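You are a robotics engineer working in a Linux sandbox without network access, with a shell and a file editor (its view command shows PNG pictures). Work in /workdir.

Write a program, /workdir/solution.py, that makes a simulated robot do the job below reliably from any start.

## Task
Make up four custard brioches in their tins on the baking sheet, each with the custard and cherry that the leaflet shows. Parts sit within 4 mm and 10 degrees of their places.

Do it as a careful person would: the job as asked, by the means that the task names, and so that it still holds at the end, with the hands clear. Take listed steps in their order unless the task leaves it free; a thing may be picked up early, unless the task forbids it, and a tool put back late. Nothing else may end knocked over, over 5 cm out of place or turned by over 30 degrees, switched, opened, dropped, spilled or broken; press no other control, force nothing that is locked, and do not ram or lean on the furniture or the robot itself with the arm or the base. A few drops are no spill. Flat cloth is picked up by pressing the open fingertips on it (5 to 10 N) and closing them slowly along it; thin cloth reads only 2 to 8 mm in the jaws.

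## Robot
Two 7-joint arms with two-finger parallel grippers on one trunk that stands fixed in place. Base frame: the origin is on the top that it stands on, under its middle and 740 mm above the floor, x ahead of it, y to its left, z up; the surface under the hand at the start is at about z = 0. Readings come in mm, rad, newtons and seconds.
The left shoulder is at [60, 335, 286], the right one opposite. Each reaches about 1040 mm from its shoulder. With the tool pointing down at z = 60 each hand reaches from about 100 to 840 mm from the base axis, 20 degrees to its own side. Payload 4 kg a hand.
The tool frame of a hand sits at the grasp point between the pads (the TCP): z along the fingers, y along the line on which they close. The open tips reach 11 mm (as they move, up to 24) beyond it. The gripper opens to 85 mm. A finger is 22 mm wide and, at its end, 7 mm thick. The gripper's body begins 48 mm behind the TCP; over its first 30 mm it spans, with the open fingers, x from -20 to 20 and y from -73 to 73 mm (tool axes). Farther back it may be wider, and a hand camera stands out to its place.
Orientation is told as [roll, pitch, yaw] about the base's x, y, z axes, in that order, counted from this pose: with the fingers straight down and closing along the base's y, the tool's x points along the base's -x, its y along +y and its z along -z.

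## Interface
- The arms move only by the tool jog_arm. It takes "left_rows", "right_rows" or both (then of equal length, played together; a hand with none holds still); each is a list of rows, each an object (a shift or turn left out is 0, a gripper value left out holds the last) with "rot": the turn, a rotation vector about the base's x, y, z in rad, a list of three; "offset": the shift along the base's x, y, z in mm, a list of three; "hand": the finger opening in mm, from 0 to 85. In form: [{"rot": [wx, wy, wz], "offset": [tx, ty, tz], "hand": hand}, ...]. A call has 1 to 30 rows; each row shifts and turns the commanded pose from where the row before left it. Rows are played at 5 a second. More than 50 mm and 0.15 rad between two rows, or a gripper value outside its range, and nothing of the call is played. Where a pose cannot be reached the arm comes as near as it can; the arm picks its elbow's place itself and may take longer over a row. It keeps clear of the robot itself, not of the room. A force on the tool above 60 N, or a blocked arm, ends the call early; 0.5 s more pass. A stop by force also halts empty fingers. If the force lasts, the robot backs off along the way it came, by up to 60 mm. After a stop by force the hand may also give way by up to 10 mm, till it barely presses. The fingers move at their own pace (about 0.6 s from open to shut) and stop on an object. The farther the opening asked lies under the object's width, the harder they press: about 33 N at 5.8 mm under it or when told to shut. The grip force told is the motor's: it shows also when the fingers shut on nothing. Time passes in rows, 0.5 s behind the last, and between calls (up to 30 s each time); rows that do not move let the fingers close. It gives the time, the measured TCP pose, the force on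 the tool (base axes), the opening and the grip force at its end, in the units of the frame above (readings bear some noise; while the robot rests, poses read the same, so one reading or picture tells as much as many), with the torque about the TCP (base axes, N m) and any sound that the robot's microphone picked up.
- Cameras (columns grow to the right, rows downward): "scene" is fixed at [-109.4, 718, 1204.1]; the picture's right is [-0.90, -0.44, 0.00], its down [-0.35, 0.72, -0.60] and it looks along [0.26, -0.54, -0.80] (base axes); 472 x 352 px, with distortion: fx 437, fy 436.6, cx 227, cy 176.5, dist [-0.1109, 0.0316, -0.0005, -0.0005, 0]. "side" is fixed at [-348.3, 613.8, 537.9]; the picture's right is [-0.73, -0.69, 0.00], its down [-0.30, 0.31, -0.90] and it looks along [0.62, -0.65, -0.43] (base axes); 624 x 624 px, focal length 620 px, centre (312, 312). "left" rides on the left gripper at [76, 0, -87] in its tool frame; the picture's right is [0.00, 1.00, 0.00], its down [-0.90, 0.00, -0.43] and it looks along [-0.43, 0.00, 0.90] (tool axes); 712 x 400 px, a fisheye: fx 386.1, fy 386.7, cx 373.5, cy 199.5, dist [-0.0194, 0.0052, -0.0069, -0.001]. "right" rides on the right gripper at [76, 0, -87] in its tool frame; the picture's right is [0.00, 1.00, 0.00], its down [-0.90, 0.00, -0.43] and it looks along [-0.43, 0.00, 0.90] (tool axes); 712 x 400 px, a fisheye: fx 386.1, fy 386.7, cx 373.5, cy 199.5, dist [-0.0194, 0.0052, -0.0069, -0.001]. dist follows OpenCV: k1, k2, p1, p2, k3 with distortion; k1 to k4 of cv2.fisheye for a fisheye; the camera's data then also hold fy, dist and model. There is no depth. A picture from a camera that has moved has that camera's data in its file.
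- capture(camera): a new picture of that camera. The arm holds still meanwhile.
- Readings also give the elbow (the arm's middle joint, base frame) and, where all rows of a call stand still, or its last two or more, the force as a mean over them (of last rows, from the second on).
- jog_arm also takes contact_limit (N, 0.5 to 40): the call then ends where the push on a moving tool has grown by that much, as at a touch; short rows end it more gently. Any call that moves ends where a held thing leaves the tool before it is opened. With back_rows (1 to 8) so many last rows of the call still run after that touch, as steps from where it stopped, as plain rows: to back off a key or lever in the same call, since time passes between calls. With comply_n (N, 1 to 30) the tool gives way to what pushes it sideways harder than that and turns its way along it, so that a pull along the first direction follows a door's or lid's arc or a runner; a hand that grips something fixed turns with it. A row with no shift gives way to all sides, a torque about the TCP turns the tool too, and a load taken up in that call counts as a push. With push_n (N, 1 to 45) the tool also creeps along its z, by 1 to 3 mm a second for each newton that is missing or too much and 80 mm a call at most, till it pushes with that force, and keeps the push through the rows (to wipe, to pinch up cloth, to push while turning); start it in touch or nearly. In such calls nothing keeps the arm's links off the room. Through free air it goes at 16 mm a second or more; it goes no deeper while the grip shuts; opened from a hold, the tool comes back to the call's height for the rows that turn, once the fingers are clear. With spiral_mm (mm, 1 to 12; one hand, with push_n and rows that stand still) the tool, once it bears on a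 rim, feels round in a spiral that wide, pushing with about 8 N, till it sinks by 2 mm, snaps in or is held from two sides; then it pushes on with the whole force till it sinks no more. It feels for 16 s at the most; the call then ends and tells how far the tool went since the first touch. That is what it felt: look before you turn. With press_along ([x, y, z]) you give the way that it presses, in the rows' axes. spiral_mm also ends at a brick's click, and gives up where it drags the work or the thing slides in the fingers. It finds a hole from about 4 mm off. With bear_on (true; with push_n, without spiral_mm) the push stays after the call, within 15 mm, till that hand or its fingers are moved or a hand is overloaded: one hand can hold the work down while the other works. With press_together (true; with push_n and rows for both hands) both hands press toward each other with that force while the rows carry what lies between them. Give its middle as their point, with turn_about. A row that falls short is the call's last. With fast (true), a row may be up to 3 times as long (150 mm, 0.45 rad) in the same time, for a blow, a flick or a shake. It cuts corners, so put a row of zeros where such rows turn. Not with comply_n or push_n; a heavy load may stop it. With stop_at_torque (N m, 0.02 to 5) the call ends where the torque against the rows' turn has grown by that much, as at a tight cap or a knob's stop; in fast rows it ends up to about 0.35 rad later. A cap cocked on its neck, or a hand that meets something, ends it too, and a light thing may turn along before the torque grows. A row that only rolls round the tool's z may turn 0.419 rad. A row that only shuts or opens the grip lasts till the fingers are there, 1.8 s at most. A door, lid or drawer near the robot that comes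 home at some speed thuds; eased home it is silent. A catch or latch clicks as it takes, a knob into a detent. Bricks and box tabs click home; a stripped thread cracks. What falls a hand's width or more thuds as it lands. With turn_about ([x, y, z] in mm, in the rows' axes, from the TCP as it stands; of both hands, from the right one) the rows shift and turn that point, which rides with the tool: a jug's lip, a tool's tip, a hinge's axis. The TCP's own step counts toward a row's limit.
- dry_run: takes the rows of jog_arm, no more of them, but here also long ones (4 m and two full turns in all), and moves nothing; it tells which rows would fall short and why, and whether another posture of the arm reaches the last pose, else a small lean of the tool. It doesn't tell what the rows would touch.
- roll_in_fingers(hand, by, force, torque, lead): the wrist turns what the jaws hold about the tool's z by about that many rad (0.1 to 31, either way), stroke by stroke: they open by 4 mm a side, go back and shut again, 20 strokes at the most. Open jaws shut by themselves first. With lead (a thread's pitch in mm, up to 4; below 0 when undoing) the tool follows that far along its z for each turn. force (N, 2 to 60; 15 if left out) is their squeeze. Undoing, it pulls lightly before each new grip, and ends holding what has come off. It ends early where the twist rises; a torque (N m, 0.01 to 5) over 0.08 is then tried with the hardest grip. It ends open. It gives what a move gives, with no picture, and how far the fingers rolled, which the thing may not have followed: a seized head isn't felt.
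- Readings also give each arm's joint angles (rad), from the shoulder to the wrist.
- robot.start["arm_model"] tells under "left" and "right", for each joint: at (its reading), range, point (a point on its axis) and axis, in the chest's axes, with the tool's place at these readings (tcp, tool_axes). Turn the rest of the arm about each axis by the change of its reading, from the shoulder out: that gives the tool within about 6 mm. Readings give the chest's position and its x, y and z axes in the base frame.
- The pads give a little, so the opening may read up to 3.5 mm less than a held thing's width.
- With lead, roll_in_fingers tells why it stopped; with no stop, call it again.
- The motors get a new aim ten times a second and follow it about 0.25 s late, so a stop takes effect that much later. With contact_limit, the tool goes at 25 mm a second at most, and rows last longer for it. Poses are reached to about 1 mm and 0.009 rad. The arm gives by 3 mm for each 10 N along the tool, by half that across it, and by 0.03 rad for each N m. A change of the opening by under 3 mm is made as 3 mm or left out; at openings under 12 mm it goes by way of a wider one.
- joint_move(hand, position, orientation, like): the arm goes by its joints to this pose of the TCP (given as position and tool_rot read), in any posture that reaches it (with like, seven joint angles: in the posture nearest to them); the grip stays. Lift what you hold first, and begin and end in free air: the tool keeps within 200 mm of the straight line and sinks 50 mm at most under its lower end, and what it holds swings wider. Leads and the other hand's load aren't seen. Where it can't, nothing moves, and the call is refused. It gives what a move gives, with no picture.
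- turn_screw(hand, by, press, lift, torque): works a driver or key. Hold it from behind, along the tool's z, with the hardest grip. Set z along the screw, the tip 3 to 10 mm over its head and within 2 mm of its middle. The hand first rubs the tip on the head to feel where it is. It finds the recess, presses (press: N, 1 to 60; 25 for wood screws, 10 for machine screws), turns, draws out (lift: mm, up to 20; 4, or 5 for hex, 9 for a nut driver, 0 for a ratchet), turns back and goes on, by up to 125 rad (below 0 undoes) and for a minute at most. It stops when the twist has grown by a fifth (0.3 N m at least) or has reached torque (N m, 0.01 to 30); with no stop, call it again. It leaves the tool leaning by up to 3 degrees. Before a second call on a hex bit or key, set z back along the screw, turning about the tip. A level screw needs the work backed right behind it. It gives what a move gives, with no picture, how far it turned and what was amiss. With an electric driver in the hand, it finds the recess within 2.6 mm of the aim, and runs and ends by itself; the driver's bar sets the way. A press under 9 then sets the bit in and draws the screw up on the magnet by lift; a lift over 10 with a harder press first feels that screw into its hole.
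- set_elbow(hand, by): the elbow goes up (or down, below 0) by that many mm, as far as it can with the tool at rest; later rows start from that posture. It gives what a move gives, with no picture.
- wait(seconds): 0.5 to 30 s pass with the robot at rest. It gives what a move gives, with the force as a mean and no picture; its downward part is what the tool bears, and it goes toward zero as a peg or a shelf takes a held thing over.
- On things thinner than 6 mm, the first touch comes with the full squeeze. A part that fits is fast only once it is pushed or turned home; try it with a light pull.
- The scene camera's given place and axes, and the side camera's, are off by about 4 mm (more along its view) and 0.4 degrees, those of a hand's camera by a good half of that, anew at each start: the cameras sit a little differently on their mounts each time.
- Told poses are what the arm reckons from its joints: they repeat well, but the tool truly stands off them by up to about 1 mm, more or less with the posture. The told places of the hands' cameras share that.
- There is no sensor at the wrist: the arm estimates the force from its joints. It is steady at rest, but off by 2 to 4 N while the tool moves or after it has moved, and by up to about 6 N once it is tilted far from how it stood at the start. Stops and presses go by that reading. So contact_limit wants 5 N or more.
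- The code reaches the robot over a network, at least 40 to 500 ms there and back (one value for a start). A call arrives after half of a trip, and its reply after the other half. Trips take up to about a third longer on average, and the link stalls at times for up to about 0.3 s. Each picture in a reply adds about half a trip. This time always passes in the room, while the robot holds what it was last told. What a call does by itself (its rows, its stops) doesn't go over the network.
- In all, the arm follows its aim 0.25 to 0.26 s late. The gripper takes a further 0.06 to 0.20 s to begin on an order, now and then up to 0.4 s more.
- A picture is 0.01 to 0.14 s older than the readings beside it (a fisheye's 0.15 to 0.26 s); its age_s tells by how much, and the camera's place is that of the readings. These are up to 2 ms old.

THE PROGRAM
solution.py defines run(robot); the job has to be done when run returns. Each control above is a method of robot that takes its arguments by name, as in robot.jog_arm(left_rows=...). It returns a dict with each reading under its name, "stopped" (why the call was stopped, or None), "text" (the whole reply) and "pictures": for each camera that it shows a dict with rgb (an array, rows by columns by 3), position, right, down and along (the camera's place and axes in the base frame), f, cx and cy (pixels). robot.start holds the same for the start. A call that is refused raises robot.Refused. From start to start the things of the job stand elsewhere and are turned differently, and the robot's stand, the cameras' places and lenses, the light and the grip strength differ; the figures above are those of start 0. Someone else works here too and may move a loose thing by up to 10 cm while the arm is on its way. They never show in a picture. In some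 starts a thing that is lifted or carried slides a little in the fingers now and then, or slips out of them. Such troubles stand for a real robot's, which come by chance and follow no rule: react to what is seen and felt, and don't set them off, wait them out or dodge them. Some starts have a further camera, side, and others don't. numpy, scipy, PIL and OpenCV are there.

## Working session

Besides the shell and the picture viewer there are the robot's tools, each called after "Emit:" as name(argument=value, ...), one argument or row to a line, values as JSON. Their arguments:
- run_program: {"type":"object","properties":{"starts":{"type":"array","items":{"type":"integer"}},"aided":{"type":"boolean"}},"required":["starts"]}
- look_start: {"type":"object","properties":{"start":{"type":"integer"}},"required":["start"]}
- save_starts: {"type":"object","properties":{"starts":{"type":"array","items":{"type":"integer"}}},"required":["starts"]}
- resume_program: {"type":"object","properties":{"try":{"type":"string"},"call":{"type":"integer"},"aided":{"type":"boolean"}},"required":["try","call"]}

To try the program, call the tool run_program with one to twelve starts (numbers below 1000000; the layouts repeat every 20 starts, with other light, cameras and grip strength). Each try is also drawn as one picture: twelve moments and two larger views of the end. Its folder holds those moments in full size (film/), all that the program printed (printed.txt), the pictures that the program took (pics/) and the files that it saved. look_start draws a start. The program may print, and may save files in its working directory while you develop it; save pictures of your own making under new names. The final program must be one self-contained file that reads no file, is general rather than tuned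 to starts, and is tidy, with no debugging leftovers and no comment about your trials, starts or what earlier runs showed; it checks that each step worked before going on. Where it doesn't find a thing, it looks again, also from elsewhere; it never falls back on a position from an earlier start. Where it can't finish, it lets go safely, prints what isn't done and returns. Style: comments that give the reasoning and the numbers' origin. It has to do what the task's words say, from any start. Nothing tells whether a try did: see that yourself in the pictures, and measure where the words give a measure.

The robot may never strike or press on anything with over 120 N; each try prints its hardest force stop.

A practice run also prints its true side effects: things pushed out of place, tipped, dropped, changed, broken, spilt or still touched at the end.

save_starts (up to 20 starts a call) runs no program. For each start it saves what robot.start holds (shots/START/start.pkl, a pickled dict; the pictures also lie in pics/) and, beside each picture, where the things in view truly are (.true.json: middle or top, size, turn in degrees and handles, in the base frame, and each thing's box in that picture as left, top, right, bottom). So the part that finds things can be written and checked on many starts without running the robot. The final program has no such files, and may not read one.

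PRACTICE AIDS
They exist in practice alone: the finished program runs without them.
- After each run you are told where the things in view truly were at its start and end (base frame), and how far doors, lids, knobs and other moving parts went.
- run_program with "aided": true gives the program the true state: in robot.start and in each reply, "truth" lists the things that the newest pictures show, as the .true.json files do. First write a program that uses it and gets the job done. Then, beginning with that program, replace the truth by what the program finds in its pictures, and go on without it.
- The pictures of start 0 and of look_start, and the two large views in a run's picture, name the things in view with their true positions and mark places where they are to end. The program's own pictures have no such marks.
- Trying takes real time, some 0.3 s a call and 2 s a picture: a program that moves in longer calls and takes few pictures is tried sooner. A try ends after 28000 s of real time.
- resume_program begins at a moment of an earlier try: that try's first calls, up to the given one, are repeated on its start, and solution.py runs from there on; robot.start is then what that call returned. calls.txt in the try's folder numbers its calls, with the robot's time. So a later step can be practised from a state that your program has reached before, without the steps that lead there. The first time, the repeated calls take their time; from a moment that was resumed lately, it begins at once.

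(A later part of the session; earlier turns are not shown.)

View /workdir/m0.png

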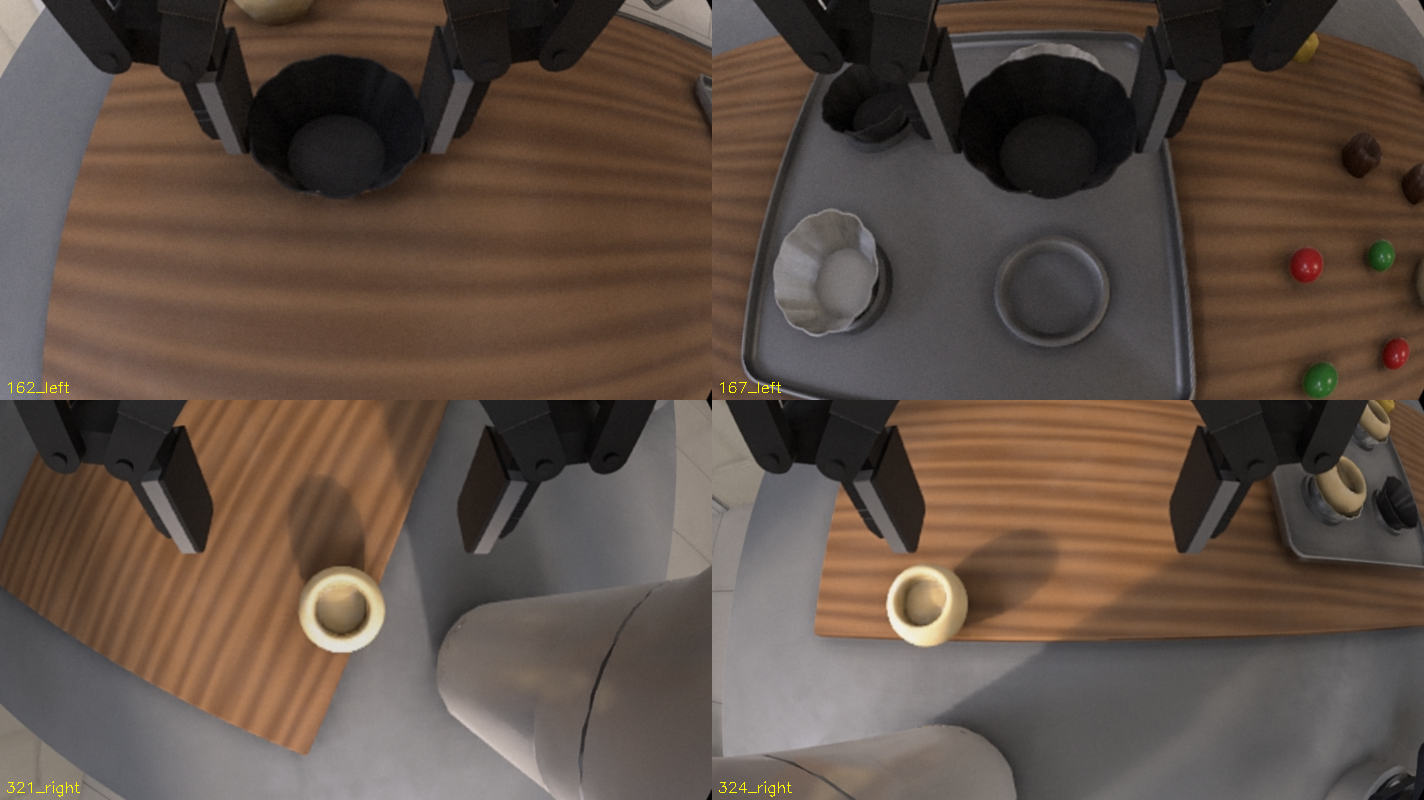

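```bash
cd /workdir && cat build.sh && wc -l src/* && cat src/a_head.py src/b_view.py
```

```text
#!/bin/bash
# build.sh dev|final
cd /workdir
if [ "$1" = final ]; then cat src/[a-w]_*.py > solution.py; else cat src/[a-w]_*.py src/x_log.py src/x_trace.py $2 > solution.py; fi
python3 -m py_compile solution.py && wc -l solution.py
    56 src/a_head.py
   356 src/b_view.py
   156 src/c_parts.py
   451 src/d_scene.py
   183 src/e_arm.py
   204 src/f_plan.py
   359 src/g_job.py
    66 src/x_base.py
    34 src/x_data.py
    39 src/x_grip.py
    30 src/x_log.py
    18 src/x_survey.py
    56 src/x_trace.py
  2008 total
"""Make up four custard brioches on the ringed baking sheet, in the leaflet's order.

The hand cameras survey the board and fit a solid of revolution to every part. Each part is looked
at again from close by, stood up first if it has tipped over, gripped just under its width, measured
in the fingers, set into its seat and checked there. Units are mm, rad and N, in the base frame.
"""
import heapq
import itertools
from dataclasses import dataclass, replace
from functools import lru_cache

import cv2
import numpy as np
from scipy.spatial.transform import Rotation

UP = np.array([0.0, 0.0, 1.0])
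DOWN_AXES = np.diag([-1.0, 1.0, -1.0])  # the tool's axes at roll = pitch = yaw = 0


def unit(v):
    return v / (np.linalg.norm(v, axis=-1, keepdims=True) + 1e-12)


def turn(rotvec):
    return Rotation.from_rotvec(rotvec).as_matrix()


def level(angle):
    """The level unit vector with this heading."""
    return np.array([np.cos(angle), np.sin(angle), 0.0])


def wrap(angle):
    return (angle + np.pi) % (2 * np.pi) - np.pi


def heading_of(v):
    return np.arctan2(v[1], v[0])


def frame_about(axis):
    """Some right-handed frame (as columns) whose z is this axis."""
    x = unit(np.cross([0.0, 1.0, 0.0] if abs(axis[1]) < 0.9 else [1.0, 0.0, 0.0], axis))
    return np.column_stack([x, np.cross(axis, x), axis])


def circle(radius, z, count):
    a = np.arange(count) * 2 * np.pi / count
    return np.column_stack([radius * np.cos(a), radius * np.sin(a), np.full(count, float(z))])


def ramp(x, zero, one):
    """0 at `zero`, 1 at `one`, straight between: a soft threshold in either direction."""
    return np.clip((x - zero) / (one - zero), 0.0, 1.0)


# ---------------------------------------------------------------------------------------- the hand

CAMERA_AT = np.array([76.0, 0.0, -87.0])  # the hand camera in the tool frame, as specified
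CAMERA_ALONG = unit(np.array([-0.43, 0.0, 0.90]))


def tip_reach(opening):
    """How far the tips stand beyond the TCP. They swing on 57 mm links: 24 shut, 11 wide open."""
    return 24.2 - 57.15 + np.sqrt(57.15 ** 2 - (opening / 2 - 5.3) ** 2)


def finger_blocks(opening):
    """Pad, finger back, knuckle and links of both fingers, each as the corners of a convex block.

    The pad is the specified 22 x 7 mm; the rest is traced from the hand camera's view of it.
    """
    y, z = opening / 2, tip_reach(opening)
    sections = [
        (11.0, [(y, z), (y + 7, z), (y + 7, z - 38), (y, z - 38)]),
        (7.0, [(y + 7, z - 4), (y + 12, z - 12), (y + 14, z - 38), (y + 7, z - 38)]),
        (19.5, [(y + 2, z - 43), (y + 7, z - 38), (y + 13, z - 42), (22, -66), (5, -66)]),
        (14.0, [(y + 7, z - 38), (y + 27, z - 42), (y + 32, z - 49), (56, -70), (38, -70)]),
    ]
    return [np.array([(sx * half, sy * a, b) for a, b in outline for sx in (-1, 1)])
            for half, outline in sections for sy in (-1, 1)]


@lru_cache(None)
def hand_cloud(opening):
    """Points all over the hand in the tool frame, and the extra room that each of them is given.

    The blocks behind the fingers are traced from side views and so are known less well.
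    """
    def box(x, y, z):
        return np.array(list(itertools.product(x, y, z)), float)

    camera = CAMERA_AT + box((-14, 14), (-14, 14), (-28, 1)) @ turn([0, np.arcsin(CAMERA_ALONG[0]), 0]).T
    blocks = [(block, 0.0 if k < 4 else 1.5) for k, block in enumerate(finger_blocks(opening))]
    blocks += [(block, 5.0) for block in (
        box((-20, 20), (-70, 70), (-98, -55)),  # the body with its links
        box((-62, 40), (-25, 25), (-130, -85)),  # its base with the plug
        np.vstack([circle(47, -110, 8), circle(47, -330, 8)]),  # the wrist
        box((30, 82), (-45, 45), (-165, -140)),  # the wrist's own sensor bar
        camera)]
    points, extra = [], []
    for block, margin in blocks:
        cell = 4.0 + 2 * margin
        filled = np.vstack([np.linspace(a, b, int(np.linalg.norm(a - b) / cell) + 2)
                            for a, b in itertools.combinations(block, 2)])
        filled = np.vstack([block, filled[np.unique(np.round(filled / cell), axis=0, return_index=True)[1]]])
        points.append(filled), extra.append(np.full(len(filled), margin))
    return np.vstack(points), np.concatenate(extra)


# ---------------------------------------------------------------------------------------- pictures

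@dataclass
class Lens:
    """What sets one hand camera apart from its told data."""
    mount: np.ndarray  # a shift and a turn, in the tool's axes
    cast: np.ndarray  # its log R/G and log G/B for grey things


class View:
    """A hand camera's picture: its geometry, its colours and the edges in it."""

    def __init__(self, picture, tool_at, tool_axes, opening, lens):
        self.picture, self.opening = picture, opening
        self.tool_at, self.tool_axes = tool_at, tool_axes
        self.rgb = cv2.GaussianBlur(picture["rgb"].astype(np.float32), (0, 0), 0.8)
        self.correct(lens)

    def correct(self, lens):
        p = self.picture
        self.eye = p["position"] + self.tool_axes @ lens.mount[:3]
        self.axes = np.array([p["right"], p["down"], p["along"]]) @ turn(self.tool_axes @ lens.mount[3:]).T
        hidden = np.zeros(p["rgb"].shape[:2], np.uint8)
        for block in finger_blocks(self.opening):
            hull = cv2.convexHull(self.project(self.tool_at + block @ self.tool_axes.T).round().astype(np.int32))
            cv2.fillConvexPoly(hidden, hull, 1)
        self.clear = cv2.dilate(hidden, np.ones((7, 7), np.uint8)) == 0
        self._balance(lens.cast)
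        self._maps = {}

    def ratios(self):
        """Log R/G, log G/B and log brightness: shade changes only the last."""
        log = np.log(cv2.GaussianBlur(self.rgb, (0, 0), 0.75) + 6)
        return log[..., 0] - log[..., 1], log[..., 1] - log[..., 2], log.mean(axis=2)

    def _balance(self, cast):
        """Brightness, hue and tint, with the board as the reference.

        The board is the commonest warm colour in every view. Against the grey table its ratios are
        R/G = e^0.27 and G/B = e^0.28, which takes out each picture's exposure and local light.
        """
        red, yellow, light = self.ratios()
        red, yellow = red - float(cast[0]), yellow - float(cast[1])
        wood = self.clear & (red > 0.15) & (red < 0.5) & (yellow > 0.1) & (yellow < 0.5)
        if wood.sum() > 8000:
            red, yellow = red - np.median(red[wood]) + 0.27, yellow - np.median(yellow[wood]) + 0.28
            self.light = light - np.median(light[wood])
        else:
            self.light = light - np.median(light[self.clear]) + 0.2  # the grey top is that much lighter
        self.hue = np.degrees(np.arctan2(yellow, red))
        self.tint = np.hypot(red, yellow)

    def likeness(self, colour):
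        """How much each pixel looks like this colour, from 0 to 1.

        Measured hue and tint: red 1 deg, 1.1; chocolate 30, 0.33; wood 47, 0.39; dough 66, 0.3;
        vanilla 75, 0.75; green 130, 0.9; metal and table top under 0.1. The limits lie midway.
        """
        if colour not in self._maps:
            h, t, light = self.hue, self.tint, self.light
            rules = {
                "red": lambda: ramp(abs(h), 24, 14) * ramp(t, 0.35, 0.6),
                "green": lambda: ramp(h, 92, 108) * ramp(t, 0.2, 0.4),
                "vanilla": lambda: ramp(abs(h - 78), 19, 12) * ramp(t, 0.45, 0.6),
                "dough": lambda: ramp(abs(h - 70), 17, 11) * ramp(t, 0.11, 0.19) * ramp(t, 0.62, 0.5),
                "chocolate": lambda: (ramp(abs(h - 20), 23, 16) * ramp(t, 0.09, 0.17) * ramp(t, 0.7, 0.55)
                                      * ramp(light, 0.25, 0.0)),
                "wood": lambda: ramp(abs(h - 46), 13, 8) * ramp(t, 0.15, 0.25) * ramp(t, 0.65, 0.55),
                "black": lambda: ramp(t, 0.27, 0.17) * ramp(light, -0.2, -0.5),
                "silver": lambda: ramp(t, 0.24, 0.12) * ramp(light, -0.6, -0.3),
                "grey": lambda: ramp(t, 0.24, 0.12),
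            }
            self._maps[colour] = rules[colour]().astype(np.float32)
        return self._maps[colour]

    def glints(self):
        """How uneven the brightness is around each pixel, from 0 (like the table) to 1."""
        if "glints" not in self._maps:
            uneven = cv2.GaussianBlur(abs(self.light - cv2.GaussianBlur(self.light, (0, 0), 4)), (0, 0), 4)
            self._maps["glints"] = ramp(uneven, 0.015, 0.05).astype(np.float32)
        return self._maps["glints"]

    def _directions(self, blur):
        """Each pixel's edge direction as a doubled angle's cosine and sine, fading with the contrast."""
        if blur not in self._maps:
            log = np.log(self.rgb + 12)
            channels = np.dstack([log.mean(axis=2), 2 * (log[..., :2] - log[..., 1:])])
            du, dv = (cv2.Sobel(channels, -1, *order, scale=0.25) for order in ((1, 0), (0, 1)))
            uu, vv, uv = ((a * b).sum(axis=2) for a, b in ((du, du), (dv, dv), (du, dv)))
            doubled = np.dstack([uu - vv, 2 * uv]) / (uu + vv + 0.08 ** 2)[..., None]
            self._maps[blur] = cv2.GaussianBlur(doubled * self.clear[..., None], (0, 0), blur)
        return self._maps[blur]

    def agreement(self, edges, shifts):
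        """For each shift of a model, how many of its edge points then lie along edges of the picture."""
        start = self.project(edges.points)
        across = self.project(edges.points + edges.normals) - start
        middle = edges.points.mean(axis=0)
        pixels = start + (self.project(middle + shifts) - self.project(middle))[:, None]
        angle = 2 * np.arctan2(across[:, 1], across[:, 0])
        doubled = self.sample(self._directions(int(np.ceil(np.median(np.linalg.norm(across, axis=1)) / 1.5))), pixels)
        total = doubled[..., 0] @ np.cos(angle) + doubled[..., 1] @ np.sin(angle)
        if edges.colour:
            inside, outside = (self.sample(self.likeness(edges.colour), pixels + k * across) for k in (-2, 2))
            total += 0.5 * (inside - outside) @ edges.outer
        return total

    def project(self, points):
        """Pixels of these points (OpenCV's fisheye model)."""
        p = self.picture
        q = (points - self.eye) @ self.axes.T
        off = np.hypot(q[..., 0], q[..., 1]) + 1e-9
        angle = np.minimum(np.arctan2(off, q[..., 2]), 1.35)  # the lens model folds back past this
        k, a2 = p["dist"], angle * angle
        scale = angle * (1 + a2 * (k[0] + a2 * (k[1] + a2 * (k[2] + a2 * k[3])))) / off
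        return np.stack([p["f"] * scale * q[..., 0] + p["cx"], p["fy"] * scale * q[..., 1] + p["cy"]], axis=-1)

    def ray(self, pixel):
        p = self.picture
        lens = np.array([[p["f"], 0, p["cx"]], [0, p["fy"], p["cy"]], [0, 0, 1.0]])
        flat = cv2.fisheye.undistortPoints(np.array([[pixel]], float), lens, np.array(p["dist"], float))
        return unit(np.append(flat[0, 0], 1.0) @ self.axes)

    def sees(self, pixels, past_fingers=True):
        """Which pixels lie well inside the picture and, if asked, clear of the fingers."""
        rows, cols = self.clear.shape
        u, v = pixels[..., 0], pixels[..., 1]
        inside = (u > 10) & (u < cols - 11) & (v > 4) & (v < rows - 5)
        if not past_fingers:
            return inside
        return inside & self.clear[np.clip(v, 0, rows - 1).astype(int), np.clip(u, 0, cols - 1).astype(int)]

    @staticmethod
    def sample(image, pixels):
        pixels = np.asarray(pixels if pixels.ndim == 3 else pixels[None], np.float32)
        return cv2.remap(image, pixels, None, cv2.INTER_LINEAR, borderMode=cv2.BORDER_REPLICATE)

    def find_edges(self, edges, reach):
        """Search across each model edge for the picture's edge.

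        Returns the offsets along the normals (mm), each find's strength (0 to 1) and mm per pixel.
        """
        start = self.project(edges.points)
        across = self.project(edges.points + edges.normals) - start
        grain = 1 / np.linalg.norm(across, axis=1)
        half = int(np.clip(np.ceil(reach / np.median(grain)), 3, 30))
        steps = np.arange(-half - 3, half + 4, dtype=float)
        pixels = start[:, None] + steps[:, None] * unit(across)[:, None]
        rgb = self.sample(self.rgb, pixels)
        step = (rgb[:, 4:-2] - rgb[:, 2:-4]) / (rgb.mean(axis=(1, 2))[:, None, None] + 12)
        lighter = step.mean(axis=2)
        # Colour steps count double: shadows and wood grain change little but the brightness.
        contrast = np.sqrt(lighter ** 2 + 4 * (step[..., 0] - step[..., 1]) ** 2
                           + 4 * (step[..., 1] - step[..., 2]) ** 2)
        peak = np.zeros_like(contrast, bool)
        peak[:, 1:-1] = (contrast[:, 1:-1] >= contrast[:, :-2]) & (contrast[:, 1:-1] > contrast[:, 2:])
        strength = peak * contrast ** 2 / (contrast ** 2 + edges.faint ** 2)
        strength *= np.where(edges.lighter[:, None] * lighter < 0, 0.1, 1.0)
        if edges.colour:
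            like = self.sample(self.likeness(edges.colour), pixels)
            fits = like[:, :-6] * (1 - edges.stands_out * like[:, 6:])
            strength *= np.where(edges.outer[:, None], 0.2 + 0.8 * fits, 1.0)
        offsets = steps[3:-3] * grain[:, None]
        best = np.argmax(strength * np.exp(-0.5 * (offsets / np.maximum(reach, 2 * grain[:, None])) ** 2), axis=1)
        line, best = np.arange(len(best)), np.clip(best, 1, 2 * half - 1)
        a, b, c = (contrast[line, best + k] for k in (-1, 0, 1))
        between = np.clip(0.5 * (a - c) / np.minimum(a - 2 * b + c, -1e-6), -0.5, 0.5)
        return offsets[line, best] + between * grain, strength[line, best], grain


@dataclass
class Edges:
    """Points on a model's visible edges, with normals square to the line of sight."""
    points: np.ndarray
    normals: np.ndarray
    outer: np.ndarray  # on the silhouette, so that the thing's colour ends there
    lighter: np.ndarray  # +1 or -1 where the picture has to get lighter or darker along the normal
    colour: str = ""
    stands_out: float = 1.0  # 0 for a colour that the background may have as well
    faint: float = 0.1  # the contrast that counts half; about three times the cameras' grain

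    def only(self, keep):
        return Edges(self.points[keep], self.normals[keep], self.outer[keep], self.lighter[keep],
                     self.colour, self.stands_out, self.faint)


def silhouette(cloud, eye, count):
    """Evenly spread points and outward normals on the outline of a convex cloud, seen from `eye`."""
    sight = cloud - eye
    flat = sight @ frame_about(unit(sight.mean(axis=0)))
    flat = flat[:, :2] / np.maximum(flat[:, 2:], 1.0)
    ring = cv2.convexHull(flat.astype(np.float32), returnPoints=False)[:, 0]
    ring = np.append(ring, ring[0])
    run = np.append(0, np.cumsum(np.linalg.norm(np.diff(flat[ring], axis=0), axis=1)))
    at = (np.arange(count) + 0.5) * run[-1] / count
    side = np.searchsorted(run, at) - 1
    a, b = cloud[ring[side]], cloud[ring[side + 1]]
    points = a + (b - a) * ((at - run[side]) / (run[side + 1] - run[side]))[:, None]
    normals = unit(np.cross(b - a, points - eye))
    return points, normals * np.sign(np.sum(normals * (points - cloud.mean(axis=0)), axis=1))[:, None]


def across_sight(points, tangents, outward, eye):
    """Normals of a drawn edge: square to it and to the line of sight, on the `outward` side."""
    normals = unit(np.cross(tangents, points - eye))
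    return normals * np.where(np.sum(normals * outward, axis=1) < 0, -1, 1)[:, None]


def fit_edges(edges_of, centre, axes, views, priors, reaches):
    """Shift and turn a rigid model until its edges lie on those in the views.

    `edges_of(centre, axes, view)` gives the visible edges; `priors(centre, axes)` gives what else is
    known, as rows (six slopes, wanted change, tolerance). `reaches` are the shrinking search widths.
    Returns the centre, the axes and, for each view, the edge length seen and the share of it found.
    """
    for reach in reaches:
        slopes, offsets, weights, grains, owner = [], [], [], [], []
        for k, view in enumerate(views):
            edges = edges_of(centre, axes, view)
            if len(edges.points) >= 8:
                offset, strength, grain = view.find_edges(edges, reach)
                slopes.append(np.hstack([edges.normals, np.cross(edges.points - centre, edges.normals)]))
                offsets.append(offset), weights.append(strength), grains.append(grain)
                owner.append(np.full(len(offset), k))
        if not slopes:
            return centre, axes, np.zeros(len(views)), np.zeros(len(views))
        slope, offset, strength, grain, owner = map(np.concatenate, (slopes, offsets, weights, grains, owner))
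        known = np.array([[*row, want] / np.float64(tolerance) for row, want, tolerance in priors(centre, axes)])
        noise = 0.35 + 0.8 * grain  # flutes and lumps, plus most of a pixel
        move = np.zeros(6)
        for _ in range(4):
            miss = (offset - slope @ move) / np.maximum(noise, reach / 3)
            weight = strength / (1 + miss ** 2) ** 2 / noise ** 2 / 3  # neighbours err alike in threes
            normal = slope.T @ (slope * weight[:, None]) + known[:, :6].T @ known[:, :6]
            move = np.linalg.solve(normal + np.diag([1e-3] * 3 + [2.0] * 3),
                                   slope.T @ (weight * offset) + known[:, :6].T @ known[:, 6])
        centre, axes = centre + move[:3], turn(move[3:]) @ axes
    found = strength * np.exp(-0.5 * ((offset - slope @ move) / noise) ** 2)
    seen = np.bincount(owner, minlength=len(views)).astype(float)
    return centre, axes, seen, np.bincount(owner, found, len(views)) / np.maximum(seen, 1)


def keep_shift(direction, change, tolerance):
    return [*direction, 0, 0, 0], change, tolerance


def keep_turn(direction, change, tolerance):
    return [0, 0, 0, *direction], change, tolerance


def pad_edges(centre, axes, view):
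    """The edges of both pads: the light strip on their near side and their dark far outline."""
    y, z = view.opening / 2, tip_reach(view.opening)
    lines = [  # from, to, outward, and whether the picture gets lighter that way
        ((11, y + 1.3, z - 34), (11, y + 1.3, z - 6), (0, 1, 0), 1),
        ((11, y + 6.5, z - 34), (11, y + 6.5, z - 14), (0, 1, 0), -1),
        ((11, y + 2.3, z - 36.7), (11, y + 5.5, z - 36.7), (0, 0, 1), 1),
        ((-11, y, z - 33), (-11, y, z - 7), (-1, 0, 0), 1),
        ((-6, y, z), (6, y, z), (0, 0, 1), 1),
    ]
    rows = []
    for a, b, outward, lighter in lines:
        for mirror in (np.array([1, 1, 1]), np.array([1, -1, 1])):
            rows += [[*p * mirror, *np.subtract(b, a) * mirror, *outward * mirror, lighter]
                     for p in np.linspace(a, b, 8)]
    rows = np.array(rows, float)
    points = centre + rows[:, :3] @ axes.T
    normals = across_sight(points, rows[:, 3:6] @ axes.T, rows[:, 6:9] @ axes.T, view.eye)
    edges = Edges(points, normals, np.zeros(len(rows), bool), rows[:, 9], faint=0.15)
    return edges.only(view.sees(view.project(points), past_fingers=False))


def find_mount(view):
    """The correction to a hand camera's told place, from where it sees its own open fingers.

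    The told place is off by about 2.5 mm and 0.25 degrees. Tying the camera to the pads removes
    that error just where it matters, at the grasp point. Returns the correction and its score.
    """
    at, axes = view.tool_at, view.tool_axes

    def priors(centre, turned):
        twist = Rotation.from_matrix(turned @ axes.T).as_rotvec()
        return [keep_turn(e, -twist @ e, 0.004) for e in np.eye(3)]

    guesses = [at + a * view.axes[0] + b * view.axes[1] for a in (-5, 0, 5) for b in (-5, 0, 5)]
    fits = [fit_edges(pad_edges, g, axes, [view], priors, (4, 3, 2, 1, 1)) for g in guesses]
    centre, turned, _, found = max(fits, key=lambda f: f[3][0])
    # The pads seem moved by this much; in truth the camera has moved the opposite way.
    back = axes @ turned.T
    eye = at + back @ (view.eye - centre)
    return np.append(axes.T @ (eye - view.eye), axes.T @ Rotation.from_matrix(back).as_rotvec()), found[0]


def calibrate(views):
    """A camera's Lens, from its views of the whole table with the fingers open."""
    mounts, scores = map(np.array, zip(*(find_mount(view) for view in views)))
    # Table and sheet are the coolest large surfaces and fill well over a third of these views.
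    ratios = np.vstack([np.dstack(view.ratios()[:2])[view.clear][::7] for view in views])
    warmth = ratios.sum(axis=1)
    low, high = np.percentile(warmth, (5, 35))
    return Lens(np.median(mounts[scores > 0.85 * scores.max()], axis=0),
                np.median(ratios[(warmth > low) & (warmth < high)], axis=0))
```

```bash
cd /workdir && cat src/c_parts.py
```

```text
# ------------------------------------------------------------------------------------------- parts

def corner_gap(out, past):
    """The distance to a solid, from those to its side and to its end; below zero inside it."""
    return np.where((out > 0) & (past > 0), np.hypot(out, past), np.maximum(out, past))


@dataclass(eq=False)
class Kind:
    """A sort of part: a solid of revolution about its middle, traced from close-up pictures."""
    name: str
    outline: list  # (radius, height) from the foot to the top
    lip: tuple  # (radius, height) of the edge of its hollow
    lying: float  # its tilt when it lies on its side
    seated: float  # the height of its middle over the sheet's floor in the finished brioche
    girth: float  # the height at which flat jaws meet it
    bite: float  # how far past that the fingertips go; its seat leaves room for no more
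    squeeze: float  # the opening to ask for when gripping it
    rights: float  # let go at up to this tilt it rocks upright: well under half its toppling angle

    def __post_init__(self):
        self.radii, self.heights = np.array(self.outline, float).T
        self.radius, self.half = self.radii.max(), self.heights[-1]
        self.cloud = np.vstack([circle(r, z, 32) for r, z in self.outline])

    def depth(self, axis):
        """How far its lowest point lies under its middle when its axis points this way."""
        return np.max(self.radii * np.hypot(axis[0], axis[1]) - self.heights * axis[2])


# The soft parts' openings give 3 to 4 N, half of what dents them; the rigid tin's gives 18 N.
TIN = Kind("tin", [(17.5, -12.5), (28.4, 12.5)], (28.2, 12.5),
           lying=1.13, seated=12.5, girth=12.0, bite=9.0, squeeze=53.0, rights=0.4)
DOUGH = Kind("dough ball", [(12.5, -20), (17.6, -12), (22, -3), (24.4, 6), (24.1, 11), (21.6, 17), (18.5, 20)],
             (15.3, 19.0), lying=1.1, seated=22.0, girth=7.5, bite=4.0, squeeze=43.5, rights=0.2)
CUSTARD = Kind("custard", [(11.6, -11), (12.4, -9.5), (12.7, 6), (10.8, 11)], (9.0, 11.0),
               lying=np.pi / 2, seated=41.5, girth=4.0, bite=3.5, squeeze=22.0, rights=0.35)
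CHERRY = Kind("cherry", [(9.3 * np.sin(a), -8.5 * np.cos(a)) for a in np.linspace(0.2, np.pi - 0.2, 9)],
              (0.0, 8.5), lying=0.0, seated=55.5, girth=0.0, bite=3.5, squeeze=16.5, rights=0.0)
KINDS = {"silver": TIN, "black": TIN, "dough": DOUGH, "vanilla": CUSTARD, "chocolate": CUSTARD,
         "red": CHERRY, "green": CHERRY}


@dataclass(eq=False)
class Part:
    colour: str
    centre: np.ndarray
    axis: np.ndarray  # toward its hollow
    score: float = 0.0  # the share of its edges that the pictures bear out

    def __str__(self):
        return self.kind.name if self.kind is DOUGH else f"{self.colour} {self.kind.name}"

    @property
    def kind(self):
        return KINDS[self.colour]

    @property
    def tilt(self):
        return np.arccos(np.clip(self.axis[2], -1, 1))

    @property
    def stands(self):
        """Upright enough to be set into its seat as it is, with the wrist making up the rest."""
        return self.tilt < 0.26 or self.kind is CHERRY

    def moved(self, centre, axis):
        return Part(self.colour, np.array(centre, float), np.array(axis, float), self.score)

    def in_frame(self, at, axes):
        return self.moved((self.centre - at) @ axes, self.axis @ axes)

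    def out_of_frame(self, at, axes):
        return self.moved(at + axes @ self.centre, axes @ self.axis)

    def take_over(self, other):
        self.centre, self.axis, self.score = other.centre, other.axis, other.score

    def cloud(self):
        return self.centre + self.kind.cloud @ frame_about(self.axis).T

    def gap(self, points):
        """About how far these points are from it; below zero inside it or its hollow."""
        q = points - self.centre
        z = q @ self.axis
        off_axis = np.sqrt(np.maximum(np.sum(q * q, axis=-1) - z * z, 0))
        return corner_gap(off_axis - np.interp(z, self.kind.heights, self.kind.radii), abs(z) - self.kind.half)

    def through_lip(self, points, eye):
        """Which lines of sight pass through the opening of its hollow."""
        radius, height = self.kind.lip
        middle, sight = self.centre + height * self.axis, eye - points
        share = (middle - points) @ self.axis / np.maximum(sight @ self.axis, 1e-6)
        return np.linalg.norm(points + share[:, None] * sight - middle, axis=1) < radius - 1

    def hides(self, points, eye):
        sight = unit(eye - points)
        nearest = np.sum((self.centre - points) * sight, axis=1)
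        along = np.maximum(nearest[:, None] + np.linspace(-1, 1, 15) * self.kind.radius, 1.5)
        blocked = self.gap(points[:, None] + along[..., None] * sight[:, None]).min(axis=1) < 1.0
        return blocked & ~((self.gap(points) < 1.0) & self.through_lip(points, eye))

    def edges(self, view):
        """Its silhouette and, where they show, the lip of its hollow and the edge of a tin's floor."""
        kind, eye, axes = self.kind, view.eye, frame_about(self.axis)
        size = kind.radius * view.picture["f"] / np.linalg.norm(self.centre - eye)
        count = int(np.clip(2 * size, 20, 60))  # a point every three pixels
        points, normals = silhouette(self.cloud(), eye, count)
        groups = [(points, normals, True, 0)]
        rings = {TIN: [(*kind.lip, 0), (kind.radii[0], 1 - kind.half, 0)], DOUGH: [(*kind.lip, 1)]}.get(kind, [])
        if unit(eye - self.centre - kind.lip[1] * self.axis) @ self.axis > 0.25:
            for radius, height, lighter in rings:
                outward = circle(1.0, 0.0, 2 * count // 3) @ axes.T
                ring = self.centre + radius * outward + height * self.axis
                keep = np.min(np.sum((points[None] - ring[:, None]) * normals, axis=2), axis=1) > 2.0
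                if height < 0:
                    keep &= self.through_lip(ring, eye)
                across = across_sight(ring, np.cross(self.axis, outward), outward, eye)
                groups.append((ring[keep], across[keep], False, lighter))
        points, normals = (np.vstack([g[k] for g in groups]) for k in (0, 1))
        outer, lighter = (np.concatenate([np.full(len(g[0]), g[k]) for g in groups]) for k in (2, 3))
        # Silver mirrors its surroundings, so it has no colour to go by; chocolate is near the wood's.
        return Edges(points, normals, outer, lighter, "" if self.colour == "silver" else self.colour,
                     faint=0.06 if self.colour in ("silver", "chocolate") else 0.1)

    def fill(self, edges, view):
        """How well points just inside its outline have its colour. Silver may mirror anything but black."""
        wall = np.vstack([self.centre + share * (edges.points[edges.outer] - self.centre) for share in (0.7, 0.85)])
        if not len(wall):
            return []
        like = view.sample(view.likeness("black" if self.colour == "silver" else self.colour), view.project(wall))[0]
        return 1 - like if self.colour == "silver" else like

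    def dimple(self, view):
        """How much lighter a custard's upper face is at its near rim than inside.

        Little light gets into the dimple, which makes this 1.15 or more; the flat foot gives 1 or
        less. Red less blue is used, as that leaves the white highlights out.
        """
        top = self.centre + self.kind.half * UP
        toward = np.arctan2(*(view.eye - top)[1::-1])

        def shade(radii, spread):
            points = [top + r * level(toward + a) for r in radii for a in np.linspace(-spread, spread, 15)]
            rgb = view.sample(view.rgb, view.project(np.array(points)))[0]
            return max(np.median(rgb[:, 0] - rgb[:, 2]), 1.0)

        return shade((9.5, 10.3, 11.1), 1.2) / shade((3, 4.5, 6, 7), 1.6)

    def tell_ends(self, views):
        """A custard on end has nearly the same outline either way up, so go by its dimple."""
        if self.kind is CUSTARD and abs(self.axis[2]) > 0.97 and views:
            hollow_up = np.median([self.dimple(view) for view in views]) > 1.07
            self.axis = self.axis * (1 if hollow_up == (self.axis[2] > 0) else -1)
```

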